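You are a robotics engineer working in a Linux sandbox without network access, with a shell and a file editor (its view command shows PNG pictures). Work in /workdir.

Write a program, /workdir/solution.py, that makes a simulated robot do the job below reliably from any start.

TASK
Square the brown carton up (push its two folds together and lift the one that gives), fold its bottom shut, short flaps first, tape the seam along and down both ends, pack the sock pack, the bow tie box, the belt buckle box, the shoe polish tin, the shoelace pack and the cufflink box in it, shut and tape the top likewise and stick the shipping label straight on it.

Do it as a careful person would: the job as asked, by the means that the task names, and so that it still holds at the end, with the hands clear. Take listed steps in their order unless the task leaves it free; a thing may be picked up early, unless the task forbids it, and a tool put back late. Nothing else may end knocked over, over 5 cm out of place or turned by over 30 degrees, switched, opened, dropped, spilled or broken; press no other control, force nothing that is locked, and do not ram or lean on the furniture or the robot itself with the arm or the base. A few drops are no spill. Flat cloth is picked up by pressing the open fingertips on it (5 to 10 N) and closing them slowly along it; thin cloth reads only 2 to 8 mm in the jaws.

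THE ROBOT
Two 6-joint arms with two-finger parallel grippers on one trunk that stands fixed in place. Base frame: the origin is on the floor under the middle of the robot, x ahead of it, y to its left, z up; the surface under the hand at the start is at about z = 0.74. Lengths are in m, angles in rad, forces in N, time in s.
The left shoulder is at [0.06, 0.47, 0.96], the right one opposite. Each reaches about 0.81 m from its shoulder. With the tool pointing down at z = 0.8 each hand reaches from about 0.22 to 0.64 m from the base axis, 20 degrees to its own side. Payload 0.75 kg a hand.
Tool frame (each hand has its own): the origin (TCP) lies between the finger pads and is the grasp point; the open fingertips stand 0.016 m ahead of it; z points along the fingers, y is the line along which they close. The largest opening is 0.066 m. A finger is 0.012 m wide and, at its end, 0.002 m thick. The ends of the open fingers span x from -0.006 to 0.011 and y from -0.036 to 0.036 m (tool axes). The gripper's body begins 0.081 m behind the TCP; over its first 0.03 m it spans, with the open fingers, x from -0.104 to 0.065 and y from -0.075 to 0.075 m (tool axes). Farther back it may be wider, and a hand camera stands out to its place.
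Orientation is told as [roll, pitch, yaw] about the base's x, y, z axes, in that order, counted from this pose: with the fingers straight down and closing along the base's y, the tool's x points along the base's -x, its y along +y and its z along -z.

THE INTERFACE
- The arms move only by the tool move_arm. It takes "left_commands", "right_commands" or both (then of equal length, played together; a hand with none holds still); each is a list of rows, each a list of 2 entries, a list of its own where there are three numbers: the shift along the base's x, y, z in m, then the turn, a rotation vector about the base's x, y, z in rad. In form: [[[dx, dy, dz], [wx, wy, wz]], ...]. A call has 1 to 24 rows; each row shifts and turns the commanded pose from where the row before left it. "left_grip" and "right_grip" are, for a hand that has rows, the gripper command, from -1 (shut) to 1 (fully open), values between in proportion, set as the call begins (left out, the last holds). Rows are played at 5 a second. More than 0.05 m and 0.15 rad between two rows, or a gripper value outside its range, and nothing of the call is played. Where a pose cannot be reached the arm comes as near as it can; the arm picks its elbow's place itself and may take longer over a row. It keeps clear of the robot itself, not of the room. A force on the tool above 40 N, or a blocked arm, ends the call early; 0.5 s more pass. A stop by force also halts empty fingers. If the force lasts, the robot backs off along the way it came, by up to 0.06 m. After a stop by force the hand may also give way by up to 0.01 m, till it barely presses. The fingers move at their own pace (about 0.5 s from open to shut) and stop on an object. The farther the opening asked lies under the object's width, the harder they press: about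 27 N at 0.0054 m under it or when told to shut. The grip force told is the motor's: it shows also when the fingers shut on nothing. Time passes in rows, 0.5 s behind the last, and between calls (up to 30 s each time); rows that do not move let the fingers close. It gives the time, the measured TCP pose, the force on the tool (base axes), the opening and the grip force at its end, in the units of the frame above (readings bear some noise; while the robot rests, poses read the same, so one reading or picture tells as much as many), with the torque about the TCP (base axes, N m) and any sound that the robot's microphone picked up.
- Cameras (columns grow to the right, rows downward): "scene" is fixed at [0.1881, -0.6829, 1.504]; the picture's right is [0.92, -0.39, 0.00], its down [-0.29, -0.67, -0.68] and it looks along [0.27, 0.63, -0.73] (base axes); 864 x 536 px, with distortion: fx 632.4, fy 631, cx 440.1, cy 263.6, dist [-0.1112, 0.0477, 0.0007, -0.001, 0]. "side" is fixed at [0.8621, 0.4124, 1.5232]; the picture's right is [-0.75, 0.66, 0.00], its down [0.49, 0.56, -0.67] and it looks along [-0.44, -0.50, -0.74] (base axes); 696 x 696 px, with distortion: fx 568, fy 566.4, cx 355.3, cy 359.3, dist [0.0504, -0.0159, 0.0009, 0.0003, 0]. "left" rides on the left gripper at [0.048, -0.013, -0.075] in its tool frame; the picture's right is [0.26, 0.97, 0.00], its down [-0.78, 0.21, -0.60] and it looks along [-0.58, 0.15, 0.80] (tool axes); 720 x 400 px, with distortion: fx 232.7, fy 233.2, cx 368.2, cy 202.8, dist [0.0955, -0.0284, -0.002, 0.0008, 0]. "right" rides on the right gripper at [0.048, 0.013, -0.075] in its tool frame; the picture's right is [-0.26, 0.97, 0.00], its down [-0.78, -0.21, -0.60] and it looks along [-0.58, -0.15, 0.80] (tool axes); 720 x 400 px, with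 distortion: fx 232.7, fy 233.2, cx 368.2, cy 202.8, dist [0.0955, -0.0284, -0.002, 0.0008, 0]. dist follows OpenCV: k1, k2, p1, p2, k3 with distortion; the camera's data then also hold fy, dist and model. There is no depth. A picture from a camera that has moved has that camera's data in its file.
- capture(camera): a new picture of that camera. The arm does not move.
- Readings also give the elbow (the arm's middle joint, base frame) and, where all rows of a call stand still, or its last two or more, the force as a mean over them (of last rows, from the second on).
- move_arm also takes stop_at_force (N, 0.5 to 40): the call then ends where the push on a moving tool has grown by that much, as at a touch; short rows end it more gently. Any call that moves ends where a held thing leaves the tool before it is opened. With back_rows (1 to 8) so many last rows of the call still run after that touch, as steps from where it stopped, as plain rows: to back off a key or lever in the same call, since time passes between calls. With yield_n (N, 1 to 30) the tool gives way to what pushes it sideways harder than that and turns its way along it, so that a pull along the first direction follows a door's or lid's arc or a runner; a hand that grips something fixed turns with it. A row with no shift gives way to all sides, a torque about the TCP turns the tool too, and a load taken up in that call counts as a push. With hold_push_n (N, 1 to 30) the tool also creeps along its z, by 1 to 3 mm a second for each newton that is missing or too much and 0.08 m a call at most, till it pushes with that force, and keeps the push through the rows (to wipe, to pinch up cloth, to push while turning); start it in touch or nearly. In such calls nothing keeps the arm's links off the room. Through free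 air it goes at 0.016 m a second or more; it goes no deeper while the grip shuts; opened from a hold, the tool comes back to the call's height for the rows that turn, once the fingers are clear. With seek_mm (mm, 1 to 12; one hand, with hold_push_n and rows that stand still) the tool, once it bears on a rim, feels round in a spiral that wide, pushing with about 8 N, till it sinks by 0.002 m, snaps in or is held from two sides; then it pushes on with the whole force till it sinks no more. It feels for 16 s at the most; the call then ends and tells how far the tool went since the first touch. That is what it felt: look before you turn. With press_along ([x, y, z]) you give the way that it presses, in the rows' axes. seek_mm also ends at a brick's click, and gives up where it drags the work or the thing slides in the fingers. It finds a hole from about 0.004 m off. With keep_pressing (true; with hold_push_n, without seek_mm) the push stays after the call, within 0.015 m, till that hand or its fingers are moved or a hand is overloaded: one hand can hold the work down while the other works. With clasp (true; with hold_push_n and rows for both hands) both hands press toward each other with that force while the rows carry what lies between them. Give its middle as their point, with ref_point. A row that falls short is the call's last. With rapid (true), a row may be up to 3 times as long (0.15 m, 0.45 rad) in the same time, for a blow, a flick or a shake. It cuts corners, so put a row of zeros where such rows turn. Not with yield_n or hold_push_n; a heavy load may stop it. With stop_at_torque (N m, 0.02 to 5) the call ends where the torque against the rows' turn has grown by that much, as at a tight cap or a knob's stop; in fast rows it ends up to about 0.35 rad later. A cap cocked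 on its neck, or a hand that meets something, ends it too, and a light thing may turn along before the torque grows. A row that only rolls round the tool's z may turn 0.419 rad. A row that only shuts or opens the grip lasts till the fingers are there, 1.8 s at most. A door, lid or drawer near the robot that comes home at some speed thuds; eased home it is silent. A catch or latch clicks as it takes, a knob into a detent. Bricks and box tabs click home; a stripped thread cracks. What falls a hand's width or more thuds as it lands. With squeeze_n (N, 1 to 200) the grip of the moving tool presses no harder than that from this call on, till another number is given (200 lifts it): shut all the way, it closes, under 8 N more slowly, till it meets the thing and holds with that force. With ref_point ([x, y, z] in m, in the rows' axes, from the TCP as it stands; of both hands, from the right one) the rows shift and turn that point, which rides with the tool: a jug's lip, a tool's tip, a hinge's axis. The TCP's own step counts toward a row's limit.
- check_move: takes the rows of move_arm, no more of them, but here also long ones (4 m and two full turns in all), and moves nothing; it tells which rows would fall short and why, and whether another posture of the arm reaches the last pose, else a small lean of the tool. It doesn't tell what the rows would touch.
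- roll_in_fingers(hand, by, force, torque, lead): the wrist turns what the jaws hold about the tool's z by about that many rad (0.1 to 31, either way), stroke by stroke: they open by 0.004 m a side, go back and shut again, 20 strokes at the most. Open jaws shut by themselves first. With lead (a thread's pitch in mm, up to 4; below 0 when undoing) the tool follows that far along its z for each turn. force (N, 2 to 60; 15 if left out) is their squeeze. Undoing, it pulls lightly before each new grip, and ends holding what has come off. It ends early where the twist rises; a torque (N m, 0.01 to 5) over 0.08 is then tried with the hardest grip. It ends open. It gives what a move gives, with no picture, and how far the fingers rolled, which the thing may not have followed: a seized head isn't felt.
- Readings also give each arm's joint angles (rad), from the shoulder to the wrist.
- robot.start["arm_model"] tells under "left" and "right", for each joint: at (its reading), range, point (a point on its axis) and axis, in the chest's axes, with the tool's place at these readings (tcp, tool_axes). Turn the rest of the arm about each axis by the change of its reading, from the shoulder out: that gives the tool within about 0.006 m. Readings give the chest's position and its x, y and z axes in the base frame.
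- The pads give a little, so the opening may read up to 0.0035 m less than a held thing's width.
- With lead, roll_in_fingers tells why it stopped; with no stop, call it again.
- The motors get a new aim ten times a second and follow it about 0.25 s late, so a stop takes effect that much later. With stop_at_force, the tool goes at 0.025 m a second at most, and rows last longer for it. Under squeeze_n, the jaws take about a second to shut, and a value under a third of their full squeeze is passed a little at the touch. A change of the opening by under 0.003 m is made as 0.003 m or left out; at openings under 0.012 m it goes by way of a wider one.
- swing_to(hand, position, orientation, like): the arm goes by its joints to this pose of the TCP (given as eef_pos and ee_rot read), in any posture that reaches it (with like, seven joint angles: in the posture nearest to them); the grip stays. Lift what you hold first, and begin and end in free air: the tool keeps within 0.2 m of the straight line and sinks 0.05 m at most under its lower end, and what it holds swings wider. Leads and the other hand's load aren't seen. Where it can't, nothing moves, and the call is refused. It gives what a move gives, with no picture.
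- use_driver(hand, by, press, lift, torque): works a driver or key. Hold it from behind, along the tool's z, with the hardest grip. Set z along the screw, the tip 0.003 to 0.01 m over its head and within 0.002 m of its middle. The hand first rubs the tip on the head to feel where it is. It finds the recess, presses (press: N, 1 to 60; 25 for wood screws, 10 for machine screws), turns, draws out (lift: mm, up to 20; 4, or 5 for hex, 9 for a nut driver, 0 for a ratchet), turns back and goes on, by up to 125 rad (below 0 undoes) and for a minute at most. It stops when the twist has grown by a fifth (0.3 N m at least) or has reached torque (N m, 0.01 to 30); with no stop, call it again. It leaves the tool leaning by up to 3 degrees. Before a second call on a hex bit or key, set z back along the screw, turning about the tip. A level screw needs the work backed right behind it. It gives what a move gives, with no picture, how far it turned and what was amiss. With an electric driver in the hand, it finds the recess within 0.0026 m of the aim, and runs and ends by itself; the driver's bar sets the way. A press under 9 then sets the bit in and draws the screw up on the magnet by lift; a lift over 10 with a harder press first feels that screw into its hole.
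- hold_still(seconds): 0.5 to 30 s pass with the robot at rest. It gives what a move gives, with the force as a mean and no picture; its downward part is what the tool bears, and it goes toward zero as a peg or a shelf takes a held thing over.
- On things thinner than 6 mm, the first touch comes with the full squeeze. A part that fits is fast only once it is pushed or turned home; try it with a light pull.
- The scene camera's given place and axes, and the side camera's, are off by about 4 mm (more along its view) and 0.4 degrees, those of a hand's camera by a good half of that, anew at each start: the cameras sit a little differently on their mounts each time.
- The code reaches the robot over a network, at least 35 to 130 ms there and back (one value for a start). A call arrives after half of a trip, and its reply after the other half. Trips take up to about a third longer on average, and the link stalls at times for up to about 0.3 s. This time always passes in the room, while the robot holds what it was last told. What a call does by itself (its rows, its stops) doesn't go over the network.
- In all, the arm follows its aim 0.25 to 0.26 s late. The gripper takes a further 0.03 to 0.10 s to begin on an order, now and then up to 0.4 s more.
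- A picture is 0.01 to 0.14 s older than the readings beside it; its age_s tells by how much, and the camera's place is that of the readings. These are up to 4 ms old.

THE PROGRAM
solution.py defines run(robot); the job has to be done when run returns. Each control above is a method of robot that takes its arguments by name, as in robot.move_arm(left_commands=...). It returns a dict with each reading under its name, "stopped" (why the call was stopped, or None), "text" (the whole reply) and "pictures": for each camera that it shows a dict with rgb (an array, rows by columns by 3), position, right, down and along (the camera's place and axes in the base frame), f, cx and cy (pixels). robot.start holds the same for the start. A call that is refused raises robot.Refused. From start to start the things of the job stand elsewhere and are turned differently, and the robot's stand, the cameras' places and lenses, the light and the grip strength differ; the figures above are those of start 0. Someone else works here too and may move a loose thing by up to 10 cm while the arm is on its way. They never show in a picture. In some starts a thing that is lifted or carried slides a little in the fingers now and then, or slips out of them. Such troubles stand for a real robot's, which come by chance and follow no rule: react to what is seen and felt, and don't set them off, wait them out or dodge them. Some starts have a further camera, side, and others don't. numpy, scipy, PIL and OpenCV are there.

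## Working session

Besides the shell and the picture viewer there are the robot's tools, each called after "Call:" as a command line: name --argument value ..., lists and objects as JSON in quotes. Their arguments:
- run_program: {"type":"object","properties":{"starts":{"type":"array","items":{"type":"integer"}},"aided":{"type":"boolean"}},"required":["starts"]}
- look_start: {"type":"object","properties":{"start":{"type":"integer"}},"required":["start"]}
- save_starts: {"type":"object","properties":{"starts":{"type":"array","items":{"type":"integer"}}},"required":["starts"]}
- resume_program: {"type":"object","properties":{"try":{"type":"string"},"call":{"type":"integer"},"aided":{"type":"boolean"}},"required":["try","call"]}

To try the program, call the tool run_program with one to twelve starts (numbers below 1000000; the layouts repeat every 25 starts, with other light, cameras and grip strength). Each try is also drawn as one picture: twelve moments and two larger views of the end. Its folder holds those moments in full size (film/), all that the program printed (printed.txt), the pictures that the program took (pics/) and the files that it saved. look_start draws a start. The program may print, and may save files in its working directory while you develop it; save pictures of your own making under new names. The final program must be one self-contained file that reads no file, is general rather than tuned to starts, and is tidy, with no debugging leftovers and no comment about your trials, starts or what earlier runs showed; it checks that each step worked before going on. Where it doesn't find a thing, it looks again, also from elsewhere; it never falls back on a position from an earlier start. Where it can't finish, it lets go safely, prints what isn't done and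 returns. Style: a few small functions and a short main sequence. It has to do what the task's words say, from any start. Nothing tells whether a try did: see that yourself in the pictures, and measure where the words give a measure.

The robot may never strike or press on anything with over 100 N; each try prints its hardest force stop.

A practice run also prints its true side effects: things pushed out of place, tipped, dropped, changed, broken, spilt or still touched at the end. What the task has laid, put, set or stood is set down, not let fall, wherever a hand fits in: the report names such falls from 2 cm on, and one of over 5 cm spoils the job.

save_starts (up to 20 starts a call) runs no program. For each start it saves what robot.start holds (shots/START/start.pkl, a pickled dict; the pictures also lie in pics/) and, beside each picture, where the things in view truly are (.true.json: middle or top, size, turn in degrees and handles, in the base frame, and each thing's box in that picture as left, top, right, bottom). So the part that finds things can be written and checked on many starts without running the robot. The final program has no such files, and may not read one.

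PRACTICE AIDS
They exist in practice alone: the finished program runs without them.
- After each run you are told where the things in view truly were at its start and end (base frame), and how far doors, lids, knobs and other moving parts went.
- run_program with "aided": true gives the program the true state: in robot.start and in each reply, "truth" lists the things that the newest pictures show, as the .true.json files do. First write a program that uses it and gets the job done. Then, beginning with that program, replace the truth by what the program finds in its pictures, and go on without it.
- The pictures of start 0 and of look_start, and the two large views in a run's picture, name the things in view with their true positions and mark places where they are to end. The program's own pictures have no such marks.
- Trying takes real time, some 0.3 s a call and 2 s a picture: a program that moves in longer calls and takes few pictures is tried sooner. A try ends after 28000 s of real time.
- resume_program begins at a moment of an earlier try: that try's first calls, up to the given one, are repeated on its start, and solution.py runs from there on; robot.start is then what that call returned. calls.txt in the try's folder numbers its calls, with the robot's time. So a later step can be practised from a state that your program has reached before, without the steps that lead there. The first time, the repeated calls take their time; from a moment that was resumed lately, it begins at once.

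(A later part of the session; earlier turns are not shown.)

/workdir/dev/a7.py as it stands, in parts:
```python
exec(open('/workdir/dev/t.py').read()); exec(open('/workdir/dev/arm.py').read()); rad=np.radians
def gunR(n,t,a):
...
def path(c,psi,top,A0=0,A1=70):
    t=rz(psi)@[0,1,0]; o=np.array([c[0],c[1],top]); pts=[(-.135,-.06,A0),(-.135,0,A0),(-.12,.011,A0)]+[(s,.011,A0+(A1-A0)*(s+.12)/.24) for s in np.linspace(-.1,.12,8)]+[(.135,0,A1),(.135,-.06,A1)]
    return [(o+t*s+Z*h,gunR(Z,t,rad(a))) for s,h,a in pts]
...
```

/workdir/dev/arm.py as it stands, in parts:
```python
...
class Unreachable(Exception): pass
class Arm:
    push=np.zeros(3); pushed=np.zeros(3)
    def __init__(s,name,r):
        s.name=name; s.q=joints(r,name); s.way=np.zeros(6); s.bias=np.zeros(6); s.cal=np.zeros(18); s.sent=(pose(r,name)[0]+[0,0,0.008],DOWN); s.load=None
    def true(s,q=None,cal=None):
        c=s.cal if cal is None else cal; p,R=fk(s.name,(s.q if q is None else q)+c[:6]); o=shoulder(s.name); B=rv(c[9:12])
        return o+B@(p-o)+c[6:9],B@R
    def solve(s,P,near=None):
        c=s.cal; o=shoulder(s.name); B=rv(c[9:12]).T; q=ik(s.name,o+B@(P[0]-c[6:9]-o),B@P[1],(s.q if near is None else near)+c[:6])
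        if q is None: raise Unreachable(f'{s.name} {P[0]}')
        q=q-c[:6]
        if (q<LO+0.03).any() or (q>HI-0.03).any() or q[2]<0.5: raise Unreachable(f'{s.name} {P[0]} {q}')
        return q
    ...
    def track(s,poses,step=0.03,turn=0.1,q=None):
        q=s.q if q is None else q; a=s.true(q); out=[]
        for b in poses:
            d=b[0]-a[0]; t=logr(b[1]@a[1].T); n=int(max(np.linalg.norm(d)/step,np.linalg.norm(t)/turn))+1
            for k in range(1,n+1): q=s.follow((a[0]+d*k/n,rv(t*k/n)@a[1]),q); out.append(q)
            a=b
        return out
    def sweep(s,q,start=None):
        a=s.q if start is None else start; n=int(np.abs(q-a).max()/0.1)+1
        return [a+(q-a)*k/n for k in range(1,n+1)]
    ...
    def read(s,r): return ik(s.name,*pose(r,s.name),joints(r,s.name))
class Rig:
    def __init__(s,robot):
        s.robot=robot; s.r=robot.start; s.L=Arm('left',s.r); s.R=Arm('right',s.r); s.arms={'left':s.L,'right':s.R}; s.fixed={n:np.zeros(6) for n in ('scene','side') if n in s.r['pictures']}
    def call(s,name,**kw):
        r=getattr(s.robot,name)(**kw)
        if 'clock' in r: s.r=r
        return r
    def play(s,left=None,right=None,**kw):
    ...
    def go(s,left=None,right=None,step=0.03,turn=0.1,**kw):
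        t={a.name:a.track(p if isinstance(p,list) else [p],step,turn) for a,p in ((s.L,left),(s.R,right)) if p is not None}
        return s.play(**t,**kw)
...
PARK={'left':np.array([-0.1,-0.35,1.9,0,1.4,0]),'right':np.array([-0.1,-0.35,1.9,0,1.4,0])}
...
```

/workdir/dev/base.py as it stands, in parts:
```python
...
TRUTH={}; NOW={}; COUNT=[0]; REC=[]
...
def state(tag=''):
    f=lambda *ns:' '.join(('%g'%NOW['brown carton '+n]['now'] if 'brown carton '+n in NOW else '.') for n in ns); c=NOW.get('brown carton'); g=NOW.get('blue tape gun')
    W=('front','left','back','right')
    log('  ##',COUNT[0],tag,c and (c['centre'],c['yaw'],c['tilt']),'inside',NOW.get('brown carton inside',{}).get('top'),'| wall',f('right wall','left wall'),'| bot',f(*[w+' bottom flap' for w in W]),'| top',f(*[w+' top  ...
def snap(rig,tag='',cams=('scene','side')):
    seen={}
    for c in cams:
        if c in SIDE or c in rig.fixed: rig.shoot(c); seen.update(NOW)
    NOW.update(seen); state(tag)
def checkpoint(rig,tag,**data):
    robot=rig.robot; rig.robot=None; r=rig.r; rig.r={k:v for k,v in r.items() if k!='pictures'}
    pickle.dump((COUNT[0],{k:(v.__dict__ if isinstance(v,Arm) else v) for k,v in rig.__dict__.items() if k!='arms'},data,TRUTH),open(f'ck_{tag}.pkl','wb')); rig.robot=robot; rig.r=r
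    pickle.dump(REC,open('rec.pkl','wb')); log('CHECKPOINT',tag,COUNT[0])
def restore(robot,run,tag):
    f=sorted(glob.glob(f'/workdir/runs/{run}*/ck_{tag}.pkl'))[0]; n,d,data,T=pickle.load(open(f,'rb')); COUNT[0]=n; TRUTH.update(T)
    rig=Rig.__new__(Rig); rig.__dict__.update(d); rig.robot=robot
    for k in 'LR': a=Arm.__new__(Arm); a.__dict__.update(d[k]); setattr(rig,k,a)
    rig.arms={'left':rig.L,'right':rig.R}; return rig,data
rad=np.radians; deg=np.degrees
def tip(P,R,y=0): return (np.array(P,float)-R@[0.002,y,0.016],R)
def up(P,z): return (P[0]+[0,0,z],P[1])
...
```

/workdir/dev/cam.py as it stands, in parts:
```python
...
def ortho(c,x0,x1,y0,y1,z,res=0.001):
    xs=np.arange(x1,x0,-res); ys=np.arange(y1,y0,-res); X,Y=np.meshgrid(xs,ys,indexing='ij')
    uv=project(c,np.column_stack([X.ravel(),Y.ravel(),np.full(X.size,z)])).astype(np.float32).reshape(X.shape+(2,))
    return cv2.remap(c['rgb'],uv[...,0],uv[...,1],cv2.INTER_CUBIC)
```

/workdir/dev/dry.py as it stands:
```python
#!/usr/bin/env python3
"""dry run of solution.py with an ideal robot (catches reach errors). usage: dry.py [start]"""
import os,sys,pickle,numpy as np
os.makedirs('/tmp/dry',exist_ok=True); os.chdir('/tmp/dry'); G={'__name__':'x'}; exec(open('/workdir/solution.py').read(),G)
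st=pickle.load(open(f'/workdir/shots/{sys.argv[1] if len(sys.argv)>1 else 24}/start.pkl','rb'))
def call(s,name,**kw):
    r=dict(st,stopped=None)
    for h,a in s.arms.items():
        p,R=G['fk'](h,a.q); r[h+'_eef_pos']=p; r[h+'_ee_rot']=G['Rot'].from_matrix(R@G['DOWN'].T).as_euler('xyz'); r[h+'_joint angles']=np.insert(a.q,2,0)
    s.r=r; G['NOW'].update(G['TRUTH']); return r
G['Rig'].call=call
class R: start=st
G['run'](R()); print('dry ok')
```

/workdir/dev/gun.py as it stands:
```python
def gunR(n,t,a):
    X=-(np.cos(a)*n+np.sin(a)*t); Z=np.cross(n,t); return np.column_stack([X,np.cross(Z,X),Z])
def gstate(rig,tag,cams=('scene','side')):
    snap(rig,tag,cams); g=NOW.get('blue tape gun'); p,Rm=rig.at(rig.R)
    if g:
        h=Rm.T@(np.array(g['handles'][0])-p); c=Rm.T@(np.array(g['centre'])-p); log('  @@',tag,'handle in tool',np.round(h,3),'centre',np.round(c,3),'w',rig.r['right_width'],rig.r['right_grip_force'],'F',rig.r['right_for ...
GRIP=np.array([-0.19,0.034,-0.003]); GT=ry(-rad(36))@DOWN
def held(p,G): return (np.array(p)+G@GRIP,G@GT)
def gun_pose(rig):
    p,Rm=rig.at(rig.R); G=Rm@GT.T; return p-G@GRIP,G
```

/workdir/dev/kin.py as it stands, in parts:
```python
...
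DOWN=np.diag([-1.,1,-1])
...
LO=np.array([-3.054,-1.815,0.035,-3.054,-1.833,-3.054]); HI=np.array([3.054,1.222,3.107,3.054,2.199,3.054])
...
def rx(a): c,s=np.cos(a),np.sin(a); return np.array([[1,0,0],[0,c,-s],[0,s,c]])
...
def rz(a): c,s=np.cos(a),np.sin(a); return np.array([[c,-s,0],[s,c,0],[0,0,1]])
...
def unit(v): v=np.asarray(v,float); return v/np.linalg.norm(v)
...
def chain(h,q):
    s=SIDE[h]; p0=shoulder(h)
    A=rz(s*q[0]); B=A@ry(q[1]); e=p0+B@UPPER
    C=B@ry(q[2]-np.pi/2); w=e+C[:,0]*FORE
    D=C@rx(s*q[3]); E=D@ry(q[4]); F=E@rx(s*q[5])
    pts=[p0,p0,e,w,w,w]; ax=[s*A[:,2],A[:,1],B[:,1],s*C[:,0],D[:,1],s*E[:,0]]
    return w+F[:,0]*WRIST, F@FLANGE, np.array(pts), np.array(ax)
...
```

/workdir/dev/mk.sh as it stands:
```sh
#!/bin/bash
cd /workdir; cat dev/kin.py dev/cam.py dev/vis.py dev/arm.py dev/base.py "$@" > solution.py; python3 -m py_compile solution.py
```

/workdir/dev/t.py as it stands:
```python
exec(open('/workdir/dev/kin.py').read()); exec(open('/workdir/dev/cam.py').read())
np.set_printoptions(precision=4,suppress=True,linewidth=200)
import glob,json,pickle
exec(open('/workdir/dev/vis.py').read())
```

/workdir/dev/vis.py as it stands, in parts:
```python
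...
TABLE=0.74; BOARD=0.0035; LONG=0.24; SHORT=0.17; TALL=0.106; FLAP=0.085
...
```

Call:
resume_program --try "006_start24" --call 34 --aided true

```text
start 24: the program ran to its end; ended at 93 s after 39 calls; force stops 0; side effects: tape gun is still touched; picture: runs/025_start24/film.png
truly, at the start (base frame, m): brown carton middle [0.43, -0.035, 0.742], turned -90.0 degrees; sock pack middle [0.289, 0.184, 0.759], turned 62.0 degrees; brown carton inside top [0.383, -0.035, 0.828], turned -90.0 degrees; bow tie box middle [0.507, 0.162, 0.753], turned 92.0 degrees; belt buckle box middle [0.39, 0.277, 0.752], turned -87.0 degrees; shoe polish tin middle [0.467, 0.264, 0.751], turned 97.0 degrees; shoelace pack middle [0.601, 0.116, 0.75], turned -1.0 degrees; cufflink box middle [0.305, 0.275, 0.755], turned -95.0 degrees; shipping label middle [0.59, 0.225, 0.815], turned -90.0 degrees; small sail middle [0.355, 0.381, 0.779], turned -90.0 degrees; small sail middle [0.355, 0.436, 0.779], turned -90.0 degrees; topmast middle [0.49, 0.355, 0.783], turned -70.0 degrees; brown carton front bottom flap middle [0.334, -0.035, 0.742], turned to 0.0 degrees (shut 90.0, open 0.0); brown carton back bottom flap middle [0.334, -0.205, 0.752], turned to 0.0 degrees (shut 90.0, open 0.0); brown carton left bottom flap middle [0.338, 0.0, 0.749], turned to 0.0 degrees (shut 90.0, open 0.0); brown carton back wall middle [0.43, -0.205, 0.752], turned to 178.0 degrees (shut 90.0, open 0.0)
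truly, at the end (base frame, m): brown carton middle [0.43, -0.035, 0.742], turned -90.0 degrees; sock pack middle [0.289, 0.184, 0.759], turned 62.0 degrees; brown carton inside top [0.383, -0.035, 0.828], turned -90.0 degrees; bow tie box middle [0.507, 0.162, 0.753], turned 92.0 degrees; belt buckle box middle [0.39, 0.277, 0.752], turned -87.0 degrees; shoe polish tin middle [0.467, 0.264, 0.751], turned 97.0 degrees; shoelace pack middle [0.601, 0.116, 0.75], turned -1.0 degrees; cufflink box middle [0.305, 0.275, 0.755], turned -95.0 degrees; shipping label middle [0.59, 0.225, 0.815], turned -90.0 degrees; blue tape gun middle [0.375, 0.0, 0.937], turned 1.0 degrees; brown carton left wall middle [0.43, 0.0, 0.749], turned to 2.0 degrees (shut 90.0, open 0.0); brown carton left top flap middle [0.522, 0.0, 0.749], turned to 0.0 degrees (shut 90.0, open 0.0); brown carton front top flap middle [0.526, -0.035, 0.742], turned to 0.0 degrees (shut 90.0, open 0.0); brown carton left bottom flap middle [0.338, 0.0, 0.749], turned to 0.0 degrees (shut 90.0, open 0.0); brown carton front bottom flap middle [0.334, -0.035, 0.742], turned to 0.0 degrees (shut 90.0, open 0.0); label feeder middle [0.616, 0.225, 0.777], turned -90.0 degrees
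truly, parts that move: brown carton front bottom flap turns from 90 (shut) to 0 (open) degrees: 0 at the start, 0 to 0 on the way, 0 at the end; brown carton back bottom flap turns from 90 (shut) to 0 (open) degrees: 0 at the start, 0 to 0 on the way, 0 at the end; brown carton left bottom flap turns from 90 (shut) to 0 (open) degrees: 0 at the start, 0 to 0 on the way, 0 at the end; brown carton back wall turns from 90 (shut) to 0 (open) degrees: 178 at the start, 178 to 178 on the way, 178 at the end; brown carton right wall turns from 90 (shut) to 0 (open) degrees: 2 at the start, 2 to 2 on the way, 2 at the end; brown carton right bottom flap turns from 90 (shut) to 0 (open) degrees: -0 at the start, -0 to -0 on the way, -0 at the end; brown carton right top flap turns from 90 (shut) to 0 (open) degrees: -0 at the start, -0 to -0 on the way, -0 at the end; brown carton left wall turns from 90 (shut) to 0 (open) degrees: 2 at the start, 2 to 2 on the way, 2 at the end
```

```bash
cd /workdir; W=150 dev/lg 'r at|@@|!!' | tail -32; python3 dev/mont.py 0 left 0.66 3
```

```text
35 r at [ 0.391 -0.464 0.825] err [-3 0 -1] rot [ 2 10 -4] F [1.1,-0.6,2.8] w 0.053 q [ 0.03 0.05 2.62 -0.26 -0.16 0.15]
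36 r at [ 0.394 -0.463 0.768] err [0 1 2] rot [-1 0 -4] F [-4.2,-0.2,5.0] w 0.053 q [ 0.03 0.32 2.62 -0.12 -0.43 0.01]
37 r at [ 0.395 -0.463 0.765] err [ 0 1 -1] rot [ 1 -1 12] F [-4.8,2.4,4.6] w 0.053 q [ 0.02 0.34 2.61 -0.16 -0.44 0.02]
38 r at [ 0.394 -0.464 0.767] err [-1 0 1] rot [ -4 1 -10] F [3.6,-1.0,-7.9] w 0.053 q [ 0.03 0.33 2.62 -0.1 -0.44 -0.01]
39 r at [ 0.395 -0.464 0.765] err [ 0 0 -1] rot [-1 -1 3] F [-4.3,1.1,5.0] w 0.053 q [ 0.02 0.34 2.61 -0.14 -0.45 0.01]
40 r at [ 0.396 -0.464 0.764] err [ 1 0 -2] rot [ 3 -3 0] F [-2.4,1.4,4.2] w 0.0217 q [ 0.02 0.34 2.61 -0.14 -0.45 0.02]
 @@ grip handle in tool [ 0.037 0.002 -0.032] centre [-0.039 0.018 0.023] w 0.0217 28.0 F [-2.4,1.4,4.2] []
42 r at [ 0.393 -0.469 0.964] err [-1 -5 -2] rot [-8 1 -8] F [1.0,-0.3,-9.7] w 0.0217 q [ 0.02 -0.39 2.42 -0. 0.47 -0.11]
 @@ lift handle in tool [ 0.036 0.003 -0.033] centre [-0.036 0.02 0.026] w 0.0217 28.1 F [1.0,-0.3,-9.7] []
45 r at [0.407 0. 1.059] err [ 2 -3 -4] rot [ -6 10 -13] F [-7.1,-8.8,-5.5] w 0.0217 q [0.85 0.25 1.56 0.73 0.45 1.61]
 @@ turned handle in tool [ 0.035 0.001 -0.029] centre [-0.038 0.019 0.031] w 0.0217 28.0 F [-7.1,-8.8,-5.5] []
50 r at [0.403 0. 0.953] err [-1 -3 -5] rot [-18 7 -6] F [-1.0,1.8,-0.9] w 0.0217 q [0.86 0.38 1.74 1.41 0.31 0.87]
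 @@ near handle in tool [ 0.035 0.001 -0.029] centre [-0.038 0.019 0.029] w 0.0217 27.2 F [-1.0,1.8,-0.9] []
54 r at [ 0.404 -0. 0.942] err [ 0 -3 -1] rot [-12 0 -11] F [-0.4,-0.4,3.0] w 0.0217 q [0.86 0.4 1.76 1.54 0.3 0.73]
55 r at [ 0.403 -0. 0.941] err [-2 -3 -2] rot [-15 -11 5] F [-5.4,-4.3,3.8] w 0.0217 q [0.86 0.4 1.76 1.55 0.31 0.7 ]
56 r at [ 0.392 -0.002 0.942] err [ 5 -5 -2] rot [-11 -5 -6] F [7.0,6.9,-1.7] w 0.0217 q [0.88 0.38 1.8 1.63 0.29 0.64]
 @@ 3 handle in tool [ 0.035 0. -0.029] centre [-0.038 0.019 0.03 ] w 0.0217 28.0 F [7.0,6.9,-1.7] []
59 r at [ 0.389 -0.002 0.941] err [ 3 -5 -3] rot [-15 -12 0] F [2.7,2.9,0.4] w 0.0217 q [0.88 0.37 1.81 1.64 0.29 0.62]
60 r at [ 0.373 -0.002 0.941] err [ 5 -5 -3] rot [-15 -11 -6] F [6.0,6.4,1.1] w 0.0217 q [0.91 0.35 1.86 1.74 0.26 0.54]
 @@ 6 handle in tool [ 0.035 -0. -0.029] centre [-0.037 0.019 0.03 ] w 0.0217 27.4 F [6.0,6.4,1.1] []
63 r at [ 0.37 -0.002 0.94 ] err [ 2 -5 -4] rot [-20 -17 4] F [1.9,4.2,5.3] w 0.0217 q [0.92 0.34 1.86 1.75 0.26 0.52]
64 r at [ 0.354 -0.003 0.937] err [ 4 -6 -7] rot [-25 -14 2] F [5.5,6.0,2.8] w 0.0222 q [0.95 0.32 1.91 1.86 0.24 0.43]
 @@ 10 handle in tool [ 0.036 -0.002 -0.029] centre [-0.036 0.021 0.028] w 0.0222 27.7 F [5.5,6.0,2.8] []
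67 r at [ 0.349 -0.002 0.934] err [ -2 -5 -10] rot [-33 -13 15] F [-0.8,0.7,5.2] w 0.0226 q [0.96 0.32 1.91 1.85 0.24 0.43]
68 r at [ 0.335 -0.004 0.928] err [ 3 -7 -15] rot [-41 -9 6] F [4.5,5.6,3.5] w 0.0236 q [0.99 0.31 1.95 2. 0.22 0.31]
 @@ 15 handle in tool [ 0.037 -0.006 -0.029] centre [-0.033 0.025 0.027] w 0.0236 28.2 F [4.5,5.6,3.5] []
71 r at [ 0.335 -0. 0.97 ] err [ 3 -3 -4] rot [-13 13 -13] F [0.9,2.6,-6.7] w 0.0217 q [0.99 0.24 1.91 1.55 0.19 0.8 ]
 @@ up handle in tool [ 0.036 0.001 -0.028] centre [-0.038 0.019 0.029] w 0.0217 28.0 F [0.9,2.6,-6.7] []
/workdir/runs/025_start24 5
```

View /workdir/v/m.png

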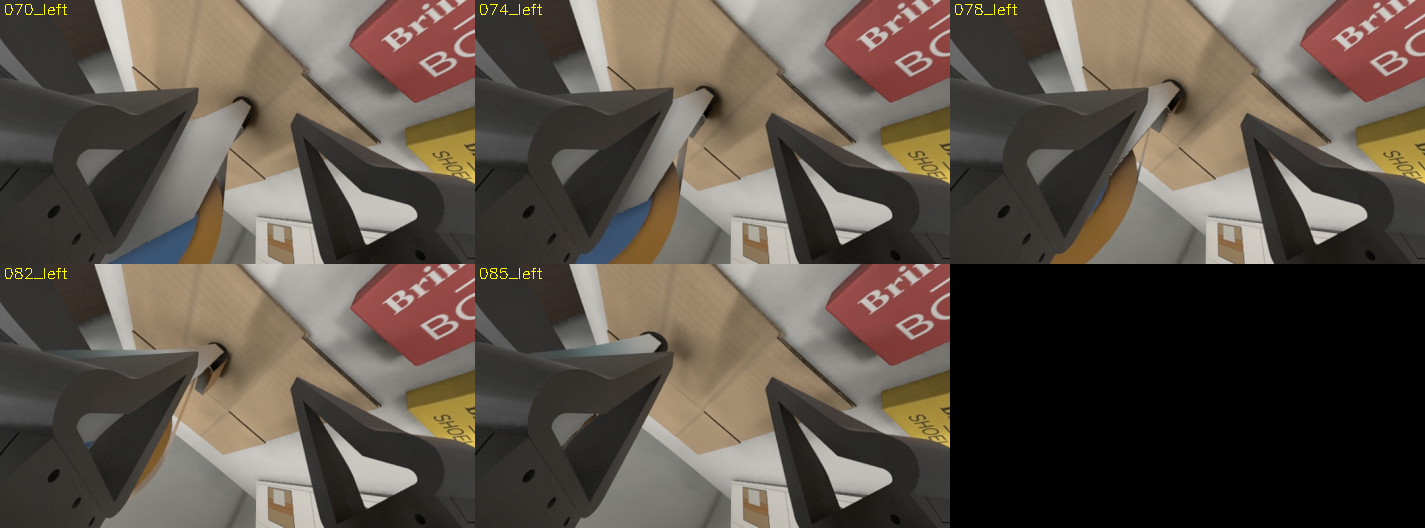

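```bash
cd /workdir; grep CHECK runs/025*/log.txt; cat > dev/e8.py <<'E'
def run(robot):
    rig,d=restore(robot,'025','gun'); L,R=rig.L,rig.R
    n=np.array([0,0,1.]); t=unit([-1,0,0]); S=np.array([0.45,0.0,0.762])
    Q=lambda s,h=0,a=30:held(S+t*s+n*h,gunR(n,t,rad(a)))
    rig.go(right=Q(0,0),step=0.005); R.push=np.array([0,0,-4.]); rig.play(right=[R.q]*4); rig.go(right=Q(-0.02),step=0.006); gstate(rig,'rev',['scene','left']); s=-0.02; prev=30
    for a in (10,-10,-25,-33,-39):
        rig.go(right=[Q(s,0,b) for b in np.linspace(prev,a,4)],step=0.015); prev=a; s+=0.012; rig.go(right=Q(s,0,a),step=0.004); gstate(rig,a,['scene','left'])
    rig.go(right=[Q(s,0,b) for b in np.linspace(prev,0,6)],step=0.015); s+=0.03; rig.go(right=Q(s,0,0),step=0.006); gstate(rig,0,['scene','left'])
    R.push=np.array([0,0,3.]); rig.go(right=Q(s,0.03,0),step=0.01); gstate(rig,'up',['scene','left'])
E
dev/mk.sh dev/gun.py dev/e8.py; python3 dev/dry.py
```

```text
CHECKPOINT gun 53Traceback (most recent call last):
  File "/workdir/dev/dry.py", line 13, in <module>
    G['run'](R()); print('dry ok')
    ~~~~~~~~^^^^^
  File "<string>", line 339, in run
  File "<string>", line 216, in go
  File "<string>", line 179, in track
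  File "<string>", line 164, in follow
  File "<string>", line 160, in solve
x.Unreachable: right [0.5355 0.003  0.9328] [0.5707 1.183  0.293  0.8675 1.3375 2.2244]
```

```bash
cd /workdir; sed -i 's/t=unit(\[-1,0,0\]); S=np.array(\[0.45,0.0,0.762\])/t=unit([-1,0.2,0]); S=np.array([0.41,-0.16,0.7645])/; s/    rig.go(right=Q(0,0),step=0.005); R.push/    rig.go(right=Q(0,0.015),left=view_pose("left",np.array([0.41,-0.15,0.76]),np.array([0.44,0.03,0.85]),0)); rig.go(right=Q(0,0),step=0.005); R.push/' dev/e8.py; dev/mk.sh dev/gun.py dev/e8.py; python3 dev/dry.py 2>&1 | tail -1
```

```text
x.Unreachable: left [ 0.4409 -0.0516  0.812 ] [ 0.7493  1.2393  0.4304  0.6524  1.34   -0.8691]
```

```bash
cd /workdir; sed -i 's/np.array(\[0.44,0.03,0.85\])/np.array([0.42,0.08,0.86])/' dev/e8.py; dev/mk.sh dev/gun.py dev/e8.py; python3 dev/dry.py 2>&1 | tail -1
```

```text
dry ok
```

Call:
resume_program --try "025_start24" --call 53 --aided true

```text
start 24: the program ran to its end; ended at 107 s after 33 calls; force stops 0; side effects: tape gun is still touched; picture: runs/026_start24/film.png
truly, at the start (base frame, m): brown carton middle [0.43, -0.035, 0.742], turned -90.0 degrees; sock pack middle [0.289, 0.184, 0.759], turned 62.0 degrees; brown carton inside top [0.383, -0.035, 0.828], turned -90.0 degrees; bow tie box middle [0.507, 0.162, 0.753], turned 92.0 degrees; belt buckle box middle [0.39, 0.277, 0.752], turned -87.0 degrees; shoe polish tin middle [0.467, 0.264, 0.751], turned 97.0 degrees; shoelace pack middle [0.601, 0.116, 0.75], turned -1.0 degrees; cufflink box middle [0.305, 0.275, 0.755], turned -95.0 degrees; shipping label middle [0.59, 0.225, 0.815], turned -90.0 degrees; small sail middle [0.355, 0.381, 0.779], turned -90.0 degrees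; small sail middle [0.355, 0.436, 0.779], turned -90.0 degrees; topmast middle [0.49, 0.355, 0.783], turned -70.0 degrees; brown carton front bottom flap middle [0.334, -0.035, 0.742], turned to 0.0 degrees (shut 90.0, open 0.0); brown carton back bottom flap middle [0.334, -0.205, 0.752], turned to 0.0 degrees (shut 90.0, open 0.0); brown carton left bottom flap middle [0.338, 0.0, 0.749], turned to 0.0 degrees (shut 90.0, open 0.0); brown carton back wall middle [0.43, -0.205, 0.752], turned to 178.0 degrees (shut 90.0, open 0.0)
truly, at the end (base frame, m): brown carton middle [0.43, -0.035, 0.742], turned -90.0 degrees; sock pack middle [0.289, 0.184, 0.759], turned 62.0 degrees; brown carton inside top [0.383, -0.035, 0.828], turned -90.0 degrees; bow tie box middle [0.507, 0.162, 0.753], turned 92.0 degrees; belt buckle box middle [0.39, 0.277, 0.752], turned -87.0 degrees; shoe polish tin middle [0.467, 0.264, 0.751], turned 97.0 degrees; shoelace pack middle [0.601, 0.116, 0.75], turned -1.0 degrees; cufflink box middle [0.305, 0.275, 0.755], turned -95.0 degrees; shipping label middle [0.59, 0.225, 0.815], turned -90.0 degrees; blue tape gun middle [0.39, -0.157, 0.931], turned 138.0 degrees; brown carton left wall middle [0.43, 0.0, 0.749], turned to 2.0 degrees (shut 90.0, open 0.0); brown carton left bottom flap middle [0.338, 0.0, 0.749], turned to 0.0 degrees (shut 90.0, open 0.0); brown carton left top flap middle [0.522, 0.0, 0.749], turned to 0.0 degrees (shut 90.0, open 0.0); brown carton front bottom flap middle [0.334, -0.035, 0.742], turned to 0.1 degrees (shut 90.0, open 0.0); brown carton front top flap middle [0.526, -0.035, 0.742], turned to 0.1 degrees (shut 90.0, open 0.0); brown carton back wall middle [0.43, -0.205, 0.752], turned to 178.0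 degrees (shut 90.0, open 0.0)
truly, parts that move: brown carton front bottom flap turns from 90 (shut) to 0 (open) degrees: 0 at the start, 0 to 0.1 on the way, 0.1 at the end; brown carton back bottom flap turns from 90 (shut) to 0 (open) degrees: 0 at the start, 0 to 0.4 on the way, 0.4 at the end; brown carton left bottom flap turns from 90 (shut) to 0 (open) degrees: 0 at the start, 0 to 0 on the way, 0 at the end; brown carton back wall turns from 90 (shut) to 0 (open) degrees: 178 at the start, 178 to 178 on the way, 178 at the end; brown carton right wall turns from 90 (shut) to 0 (open) degrees: 2 at the start, 2 to 2 on the way, 2 at the end; brown carton right bottom flap turns from 90 (shut) to 0 (open) degrees: -0 at the start, -0 to -0 on the way, -0 at the end; brown carton right top flap turns from 90 (shut) to 0 (open) degrees: -0 at the start, -0 to -0 on the way, -0 at the end; brown carton left wall turns from 90 (shut) to 0 (open) degrees: 2 at the start, 2 to 2 on the way, 2 at the end
```

```bash
cd /workdir; W=130 dev/lg 'r at|!!' | tail -32; python3 dev/mont.py 0 left 1.2 4 220,20,520,260
```

```text
54 r at [ 0.349 -0.15 0.956] err [ 3 -6 -5] rot [-15 13 -10] F [7.6,5.4,-4.8] w 0.0217 q [ 0.76 -0.05 2.36 2.13 0.27 0.18]
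55 r at [ 0.349 -0.149 0.945] err [ 3 -4 -1] rot [-3 -2 -4] F [-1.0,0.0,4.9] w 0.0217 q [ 0.76 -0.02 2.38 2.31 0.32 -0.01]
56 r at [ 0.348 -0.147 0.944] err [ 2 -3 -2] rot [-4 -7 3] F [-0.4,-1.4,9.7] w 0.0217 q [ 0.77 -0.01 2.38 2.32 0.33 -0.03]
57 r at [ 0.366 -0.148 0.944] err [ 1 0 -3] rot [-9 -1 13] F [-5.8,-2.3,5.4] w 0.0218 q [0.71 0.03 2.33 2.14 0.35 0.11]
60 r at [ 0.435 -0.165 0.957] err [ 5 -4 0] rot [ -1 7 -16] F [-3.4,-1.9,7.8] w 0.0218 q [0.47 0.17 2.02 1.26 0.62 1.15]
61 r at [ 0.424 -0.167 0.957] err [ 5 -8 -1] rot [ -7 -1 -23] F [7.6,2.5,5.3] w 0.0218 q [0.49 0.13 2.07 1.29 0.59 1.13]
64 r at [ 0.487 -0.179 0.941] err [ 4 -7 -5] rot [ -2 26 -34] F [-6.3,-2.0,7.1] w 0.022 q [0.33 0.4 1.71 1.09 0.95 1.55]
65 r at [ 0.475 -0.177 0.941] err [ 3 -8 -4] rot [ -6 31 -30] F [9.3,2.2,4.3] w 0.0218 q [0.35 0.37 1.75 1.09 0.93 1.55]
68 r at [ 0.516 -0.185 0.913] err [ 1 -7 -9] rot [-19 40 -22] F [-9.3,-2.5,3.8] w 0.0221 q [0.27 0.62 1.46 1.05 1.17 1.78]
69 r at [ 0.504 -0.183 0.912] err [ 0 -7 -10] rot [-17 45 -23] F [10.9,2.0,-0.7] w 0.0222 q [0.28 0.59 1.52 1.06 1.15 1.76]
72 r at [ 0.522 -0.186 0.894] err [ -2 -6 -12] rot [-23 43 -16] F [-11.3,-3.0,3.0] w 0.0222 q [0.25 0.73 1.36 1.06 1.27 1.87]
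73 r at [ 0.512 -0.185 0.893] err [ -1 -7 -12] rot [-24 47 -23] F [12.4,2.2,-2.1] w 0.0222 q [0.26 0.69 1.42 1.07 1.24 1.85]
76 r at [ 0.526 -0.185 0.885] err [ 0 -5 -6] rot [-10 30 -13] F [-11.2,-3.3,7.1] w 0.0222 q [0.24 0.79 1.3 1.09 1.33 1.93]
77 r at [ 0.519 -0.186 0.885] err [ 4 -8 -5] rot [-12 20 -25] F [11.1,1.9,1.2] w 0.022 q [0.25 0.76 1.36 1.1 1.3 1.9 ]
80 r at [ 0.405 -0.159 0.95 ] err [ 1 -3 -5] rot [ -2 31 -21] F [7.2,2.9,4.8] w 0.0223 q [0.49 0.16 2.05 1.23 0.7 1.34]
81 r at [ 0.379 -0.155 0.951] err [ 4 -5 -4] rot [-13 16 -25] F [7.5,3.2,1.9] w 0.0223 q [0.54 0.09 2.13 1.26 0.64 1.32]
84 r at [ 0.376 -0.155 0.978] err [ 1 -5 -6] rot [-18 8 -9] F [0.2,0.7,-11.0] w 0.022 q [0.55 0.03 2.09 1.14 0.67 1.46]
/workdir/runs/026_start24 8
```

View /workdir/v/m.png

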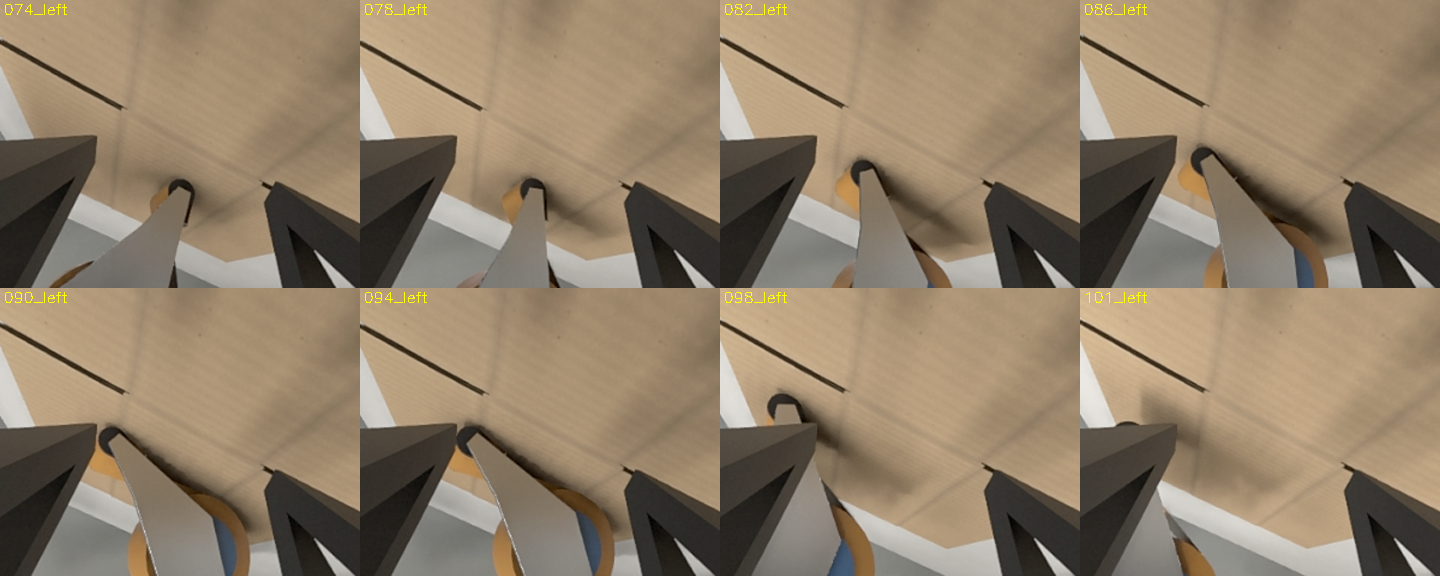

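```bash
cd /workdir
cat > dev/a8.py <<'E'
exec(open('/workdir/dev/t.py').read())
T=[];S=330
for k in range(25):
    st=pickle.load(open(f'shots/{k}/start.pkl','rb')); im=None
    for n in('scene','side'):
        c=st['pictures'][n]; o=ortho(c,0.15,0.85,-0.85,0.45,0.745,1/S*1.5)
        im=o if im is None else np.where((im.sum(2,keepdims=True)>o.sum(2,keepdims=True)),im,o)
    im=np.ascontiguousarray(im[:,:,::-1]); px=lambda x,y:(int((0.45-y)*S/1.5),int((0.85-x)*S/1.5))
    for h in(-.47,.47): cv2.circle(im,px(.06,h),int(.587*S/1.5),(0,255,0),1)
    cv2.putText(im,str(k),(2,14),0,.5,(0,255,255),1); T.append(cv2.copyMakeBorder(im,1,1,1,1,0))
cv2.imwrite('v/m.png',np.vstack([np.hstack(T[i:i+5]) for i in range(0,25,5)]))
E
python3 dev/a8.py
```

```text
(no output)
```

View /workdir/v/m.png

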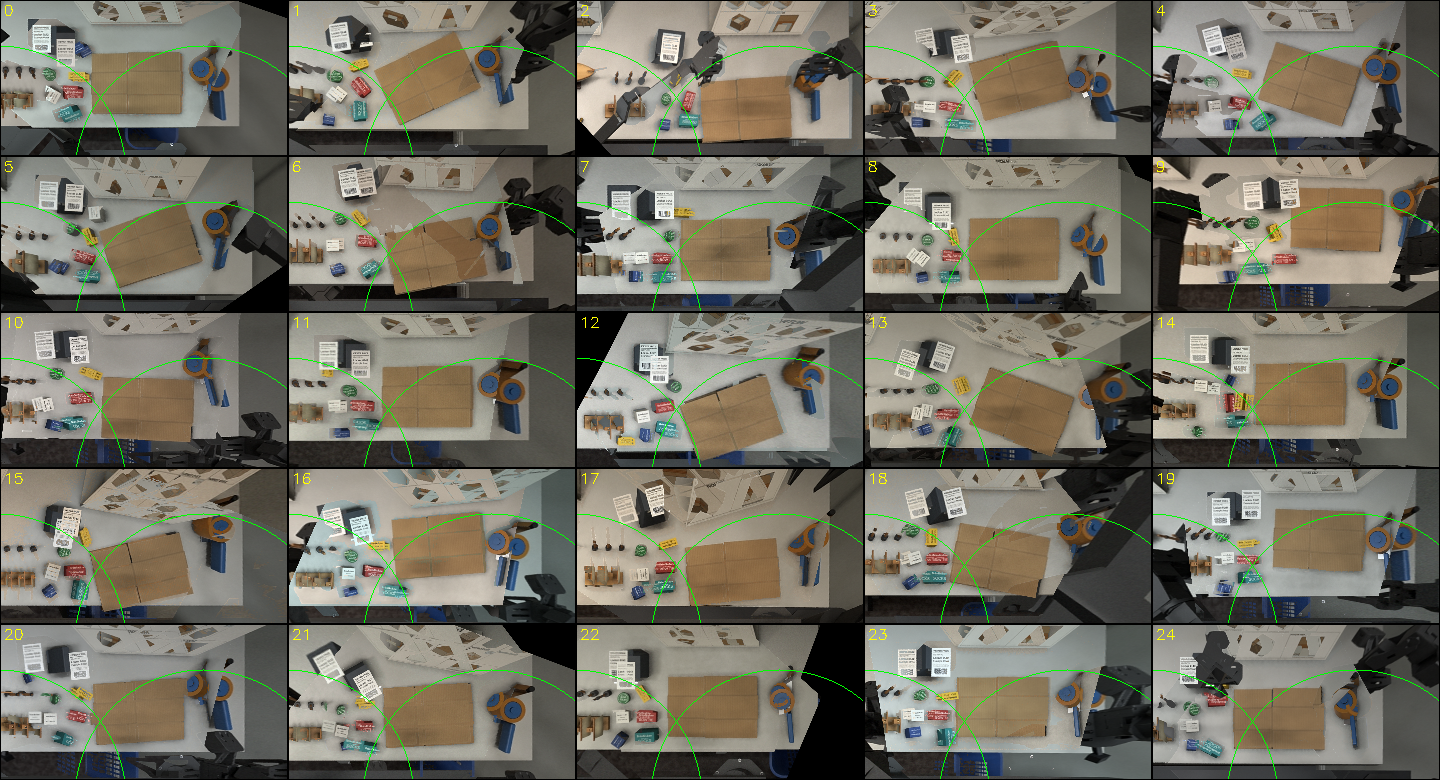

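```bash
cd /workdir; cat > dev/plan.py <<'E'
FINGER=np.array([[.002,.002,.012,.005],[.001,.005,-.002,.010],[0,.008,-.02,.016],[.012,.011,-.043,.016],[-.012,.011,-.043,.016],[0,.01,-.065,.021]])
PALM=np.array([[0,y,-.086,.023] for y in (-.058,-.03,0,.03,.058)]+[[0,0,-.115,.04],[0,.03,-.115,.028],[0,-.03,-.115,.028],[0,0,-.16,.035],[0,0,-.2,.042],[-.094,0,-.112,.033],[-.055,0,-.125,.02],[.055,0,-.08,.016],[.04,0,-.095,.016]])
def block(lo,hi): lo,hi=np.array(lo,float),np.array(hi,float); return (lo+hi)/2,np.eye(3),(hi-lo)/2
ROOM=[block([-1,-2,0],[2,2,TABLE]),block([-.5,-.62,0],[.16,.62,.83])]
def body(arm,q):
    """Spheres (x, y, z, radius) that cover the arm, its hand and what the hand holds."""
    p,R,pts,_=chain(arm.name,q+arm.cal[:6]); f=FINGER+[0,0.0165*(arm.grip+1),0,0]; hand=np.vstack([f,f*[1,-1,1,1],PALM,arm.held])
    s=np.linspace(0,1,7)[:-1,None]; links=np.vstack([pts[2]+(pts[3]-pts[2])*s,pts[2]+(pts[0]-pts[2])*s[1:4]])
    return np.vstack([np.column_stack([p+hand[:,:3]@R.T,hand[:,3]]),np.column_stack([links,np.full(len(links),.042)])])
def stack(boxes): return tuple(np.array([b[k] for b in boxes]) for k in range(3))
def gaps(spheres,boxes):
    m,M,h=boxes; d=np.abs(np.einsum('sbi,bij->sbj',spheres[:,None,:3]-m,M))-h
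    return np.linalg.norm(np.maximum(d,0),axis=2)+np.minimum(d.max(2),0)-spheres[:,3:]
def apart(a,b): return (np.linalg.norm(a[:,None,:3]-b[None,:,:3],axis=2)-a[:,3:]-b[:,3]).min()
def route(arm,goal,other,boxes,margin=0.025,start=None):
    """Joint path to goal that keeps clear of the boxes and of the other arm."""
    start=arm.q if start is None else start; boxes=stack(ROOM+boxes); them=body(other,other.q); rng=np.random.default_rng(0)
    def room(q): s=body(arm,q); return np.append(gaps(s,boxes).min(0),apart(s,them)-0.015)
    ends=[(q,room(q)) for q in (start,goal)]
    def free(q):
        need=np.minimum.reduce([np.minimum(margin,r-0.004+0.03*np.abs(q-e).max()) for e,r in ends])
        return (room(q)>=need).all()
    def clear(a,b):
        n=int(np.abs((b-a)*[1,1,1,.5,.6,.35]).max()/0.035)+1
        return all(free(a+(b-a)*k/n) for k in sorted(range(1,n+1),key=lambda k:-(k&-k)))
    way=[start,goal]
    if not clear(start,goal):
        trees=[[(start,None)],[(goal,None)]]; way=None
        for k in range(1500):
            A,B=trees[k%2],trees[1-k%2]; q=start+(goal-start)*rng.random()+rng.normal(size=6)*[.3,.35,.3,.5,.5,.5]*(1+k/300)+[0,-.25,0,0,0,0]
            q=np.clip(q,LO+[1.6,.7,.55,.05,.05,.05],HI-[1,.05,.3,.05,.05,.05]); a=min(A,key=lambda n:np.abs(n[0]-q).sum())
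            q=a[0]+(q-a[0])*min(1,rng.uniform(0.15,1.5)/np.abs(q-a[0]).max())
            if not clear(a[0],q): continue
            A.append((q,a)); b=min(B,key=lambda n:np.abs(n[0]-q).sum())
            if clear(q,b[0]):
                back=lambda n:[n[0]]+(back(n[1]) if n[1] else []); way=(back(A[-1])[::-1]+back(b))[::1-2*(k%2)]; break
        if way is None: raise Unreachable(f'no free way for the {arm.name} arm')
        for _ in range(2):
            way=[q for a,b in zip(way,way[1:]) for q in (a,(a+b)/2)]+[goal]; i=0
            while i<len(way)-2:
                j=next(j for j in range(len(way)-1,i,-1) if j==i+1 or clear(way[i],way[j])); way=way[:i+1]+way[j:]; i+=1
    return [q for a,b in zip(way,way[1:]) for q in arm.sweep(b,a)]
BRANCHES=np.array([[0,0,1.5,0,1,0],[0,0,1.5,0,-1,0],[0,0,1.5,2,1,-2],[0,0,1.5,-2,1,2],[0,0,1.5,2,-1,-2],[0,0,1.5,-2,-1,2],[0,0,1.5,2,1,2],[0,0,1.5,-2,1,-2]])
def posture(arm,poses):
    """Joints for the first pose from which all the poses can be followed, and the whole joint path."""
    best=None; seen=[]; err=None
    for near in BRANCHES:
        try:
            q=arm.solve(poses[0],near)
            if any(np.abs(q-o).max()<0.01 for o in seen): continue
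            seen.append(q); t=np.array([q]+arm.track(poses[1:],q=q))
        except Unreachable as e: err=e; continue
        c=np.abs(np.diff(t,axis=0)).sum()+0.3*np.abs(q-arm.q).sum()+0.5*np.abs(t[:,3]).max()
        if best is None or c<best[0]: best=(c,t)
    if best is None: raise err
    return best[1]
def travel(rig,arm,poses,boxes,**kw):
    """Bring an arm through free air to the first of the poses (or to given joints)."""
    goal=poses if isinstance(poses,np.ndarray) else posture(arm,poses)[0]
    return rig.play(**{arm.name:route(arm,goal,rig.other(arm),boxes)},**kw)
E
python3 - <<'E'
s=open('/workdir/dev/arm.py').read()
s=s.replace("push=np.zeros(3); pushed=np.zeros(3)\n","push=np.zeros(3); pushed=np.zeros(3); grip=1; held=np.zeros((0,4))\n",1)
s=s.replace("    def call(s,name,**kw):\n","    def other(s,a): return s.L if a is s.R else s.R\n    def call(s,name,**kw):\n        for h,a in s.arms.items(): a.grip=kw.get(h+'_grip',a.grip)\n",1)
open('/workdir/dev/arm.py','w').write(s)
s=open('/workdir/dev/base.py').read()
s+='''def clutter():
    out=[]
    for n,t in TRUTH.items():
        if 'carton' in n or 'centre' not in t or 'size' not in t or 'gun' in n or 'label' in n and 'feeder' not in n: continue
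        out.append((np.array(t['centre']),rz(rad(t.get('yaw',0))),np.array(t['size'])/2))
    return out+[block([.68,-.5,.74],[1,.1,1.03]),block([.27,-.5,.74],[.61,-.36,.8])]
'''
open('/workdir/dev/base.py','w').write(s)
s=open('/workdir/dev/dry.py').read()
s=s.replace("    r=dict(st,stopped=None)\n","    r=dict(st,stopped=None)\n    for h,a in s.arms.items(): a.grip=kw.get(h+'_grip',a.grip)\n")
open('/workdir/dev/dry.py','w').write(s)
E
sed -i 's#dev/arm.py dev/base.py#dev/arm.py dev/plan.py dev/base.py#' dev/mk.sh
cat > dev/e10.py <<'E'
def run(robot):
    rig,d=restore(robot,'014','90'); L,R=rig.L,rig.R; L.grip=-1; f=[0.4299,-0.0363,-0.0056]; C=rz(f[2]); o=np.array([f[0],f[1],TABLE]); W=lambda x,y,z:o+C@[x,y,z]
    Rp=lambda t,y,z:tip(W(0,-0.29+y,z),C@rx(rad(t))@DOWN,-0.033)
    arc=lambda th,t=8:Rp(t,0.17*(1-np.cos(rad(th))),0.17*np.sin(rad(th))+0.001-0.004*min(th/60,1))
    box=[block([.29,-.16,.74],[.57,.09,.92])]
    rig.go(left=up(L.true(),0.1)); travel(rig,L,PARK['left'],box+clutter()); state('park')
    R.push=np.array([0,2,-5.]); rig.go(right=[arc(a,t) for a,t in((100,8),(110,10),(120,13),(130,16),(135,18))],step=0.01); snap(rig,135,['side','scene'])
    rig.call('hold_still',seconds=20); snap(rig,'held',['side'])
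    rig.go(right=[arc(a,t) for a,t in((130,16),(120,13),(110,10),(100,8),(90,8))],step=0.01); snap(rig,90,['side'])
    R.push=np.zeros(3); rig.go(right=arc(90)); rig.go(right=(arc(90)[0]+[0,-0.04,0.05],arc(90)[1]),step=0.01); snap(rig,'free',['side'])
    rig.call('hold_still',seconds=20); snap(rig,'later'); checkpoint(rig,'tube')
E
dev/mk.sh dev/e10.py; python3 dev/dry.py 2>&1 | tail -3
```

```text
dry ok
```

Call:
resume_program --try "014_start24" --call 56 --aided true

```text
start 24: the program ran to its end; ended at 136 s after 15 calls; force stops 0; side effects: none; picture: runs/027_start24/film.png
truly, at the start (base frame, m): brown carton middle [0.43, -0.035, 0.742], turned -90.0 degrees; sock pack middle [0.289, 0.184, 0.759], turned 62.0 degrees; brown carton inside top [0.383, -0.035, 0.828], turned -90.0 degrees; bow tie box middle [0.507, 0.162, 0.753], turned 92.0 degrees; belt buckle box middle [0.39, 0.277, 0.752], turned -87.0 degrees; shoe polish tin middle [0.467, 0.264, 0.751], turned 97.0 degrees; shoelace pack middle [0.601, 0.116, 0.75], turned -1.0 degrees; cufflink box middle [0.305, 0.275, 0.755], turned -95.0 degrees; shipping label middle [0.59, 0.225, 0.815], turned -90.0 degrees; small sail middle [0.355, 0.381, 0.779], turned -90.0 degrees; small sail middle [0.355, 0.436, 0.779], turned -90.0 degrees; topmast middle [0.49, 0.355, 0.783], turned -70.0 degrees; brown carton front bottom flap middle [0.334, -0.035, 0.742], turned to 0.0 degrees (shut 90.0, open 0.0); brown carton back bottom flap middle [0.334, -0.205, 0.752], turned to 0.0 degrees (shut 90.0, open 0.0); brown carton left bottom flap middle [0.338, 0.0, 0.749], turned to 0.0 degrees (shut 90.0, open 0.0); brown carton back wall middle [0.43, -0.205, 0.752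], turned to 178.0 degrees (shut 90.0, open 0.0)
truly, at the end (base frame, m): brown carton middle [0.428, -0.053, 0.742], turned -88.0 degrees; sock pack middle [0.289, 0.184, 0.759], turned 62.0 degrees; bow tie box middle [0.507, 0.163, 0.753], turned 92.0 degrees; belt buckle box middle [0.39, 0.277, 0.752], turned -87.0 degrees; shoe polish tin middle [0.467, 0.264, 0.751], turned 97.0 degrees; shoelace pack middle [0.603, 0.117, 0.75], turned -2.0 degrees; cufflink box middle [0.305, 0.275, 0.755], turned -95.0 degrees; shipping label middle [0.59, 0.225, 0.815], turned -90.0 degrees; brown carton back wall middle [0.427, -0.042, 0.915], turned to 86.4 degrees (shut 90.0, open 0.0); brown carton right wall middle [0.432, -0.169, 0.829], turned to 93.6 degrees (shut 90.0, open 0.0); brown carton back bottom flap middle [0.331, -0.045, 0.915], turned to 0.0 degrees (shut 90.0, open 0.0); brown carton back top flap middle [0.524, -0.039, 0.915], turned to 0.0 degrees (shut 90.0, open 0.0); brown carton right bottom flap middle [0.339, -0.172, 0.828], turned to 0.0 degrees (shut 90.0, open 0.0); brown carton right top flap middle [0.524, -0.166, 0.828], turned to 0.0 degrees (shut 90.0, open 0.0); small sail middle [0.355, 0.491, 0.779], turned -90.0 degrees; brown carton front bottom flap middle [0.331, -0.056, 0.742], turned to 0.1 degrees (shut 90.0, open 0.0)
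truly, parts that move: brown carton front bottom flap turns from 90 (shut) to 0 (open) degrees: 0 at the start, 0 to 0.1 on the way, 0.1 at the end; brown carton back bottom flap turns from 90 (shut) to 0 (open) degrees: 0 at the start, 0 to 0 on the way, 0 at the end; brown carton left bottom flap turns from 90 (shut) to 0 (open) degrees: 0 at the start, 0 to 0 on the way, 0 at the end; brown carton back wall turns from 90 (shut) to 0 (open) degrees: 178 at the start, 45 to 178 on the way, 86.4 at the end; brown carton left wall turns from 90 (shut) to 0 (open) degrees: 90.2 at the start, 90.2 to 135 on the way, 97.5 at the end; brown carton left top flap turns from 90 (shut) to 0 (open) degrees: 0 at the start, 0 to 0 on the way, 0 at the end; brown carton right wall turns from 90 (shut) to 0 (open) degrees: 90.2 at the start, 90.2 to 135 on the way, 93.6 at the end; brown carton back top flap turns from 90 (shut) to 0 (open) degrees: 0 at the start, 0 to 0 on the way, 0 at the end
```

```bash
cd /workdir; W=150 dev/lg
```

```text
57 l at [0.433 0.142 0.956] err [0 0 2] rot [-10 -6 12] F [-1.1,-0.4,-4.2] w 0.0 q [0.54 0.34 1.54 0.54 1.06 0.3 ]
58 l at [0.349 0.501 1.071] err [0 1 0] rot [ -1 -12 0] F [6.0,0.3,3.5] w 0.0 q [-0.1 -0.36 1.91 0. 1.39 -0. ]
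 ## 58 park ([0.432,-0.033,0.742],-89.0,0) inside None | wall 90.5 90.5 | bot 0.1 . 0 -0 | top . . 0 -0 | gun None
59 r at [ 0.429 -0.004 0.889] err [-3 5 6] rot [12 -7 15] F [-3.1,-3.5,12.4] w 0.066 q [0.85 0.77 0.98 0.18 1.15 0.77]
 ## 61 135 ([0.432,-0.03,0.742],-89.0,0) inside [0.385,-0.031,0.828] | wall 135 135 | bot 0.1 . 0 -0 | top . . 0 -0 | gun None
 ## 63 held ([0.432,-0.029,0.742],-89.0,0) inside [0.385,-0.03,0.828] | wall 135 135 | bot 0.1 . 0 0 | top . . 0 0 | gun None
64 r at [ 0.426 -0.119 0.931] err [-5 7 3] rot [14 -8 17] F [7.4,8.1,7.5] w 0.0656 q [0.75 0.49 1.3 0.06 1.24 0.7 ]
 ## 65 90 ([0.428,-0.053,0.742],-88.0,0) inside [0.38,-0.054,0.828] | wall 98.6 98.6 | bot 0.1 . 0 0 | top . . 0 0 | gun None
66 r at [ 0.427 -0.122 0.931] err [-5 4 4] rot [12 -2 14] F [6.2,7.4,2.5] w 0.0659 q [0.74 0.49 1.31 0.06 1.24 0.69]
67 r at [ 0.429 -0.166 0.975] err [-3 -1 -2] rot [-4 14 10] F [4.0,6.0,-1.2] w 0.066 q [0.67 0.38 1.33 0.06 1.35 0.64]
 ## 68 free ([0.428,-0.053,0.742],-88.0,0) inside [0.381,-0.054,0.828] | wall 93.6 . | bot 0.1 . 0 0 | top . . 0 0 | gun None
 ## 71 later ([0.428,-0.053,0.742],-88.0,0) inside None | wall 93.6 . | bot 0.1 . 0 0 | top . . 0 0 | gun None
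CHECKPOINT tube 71
```

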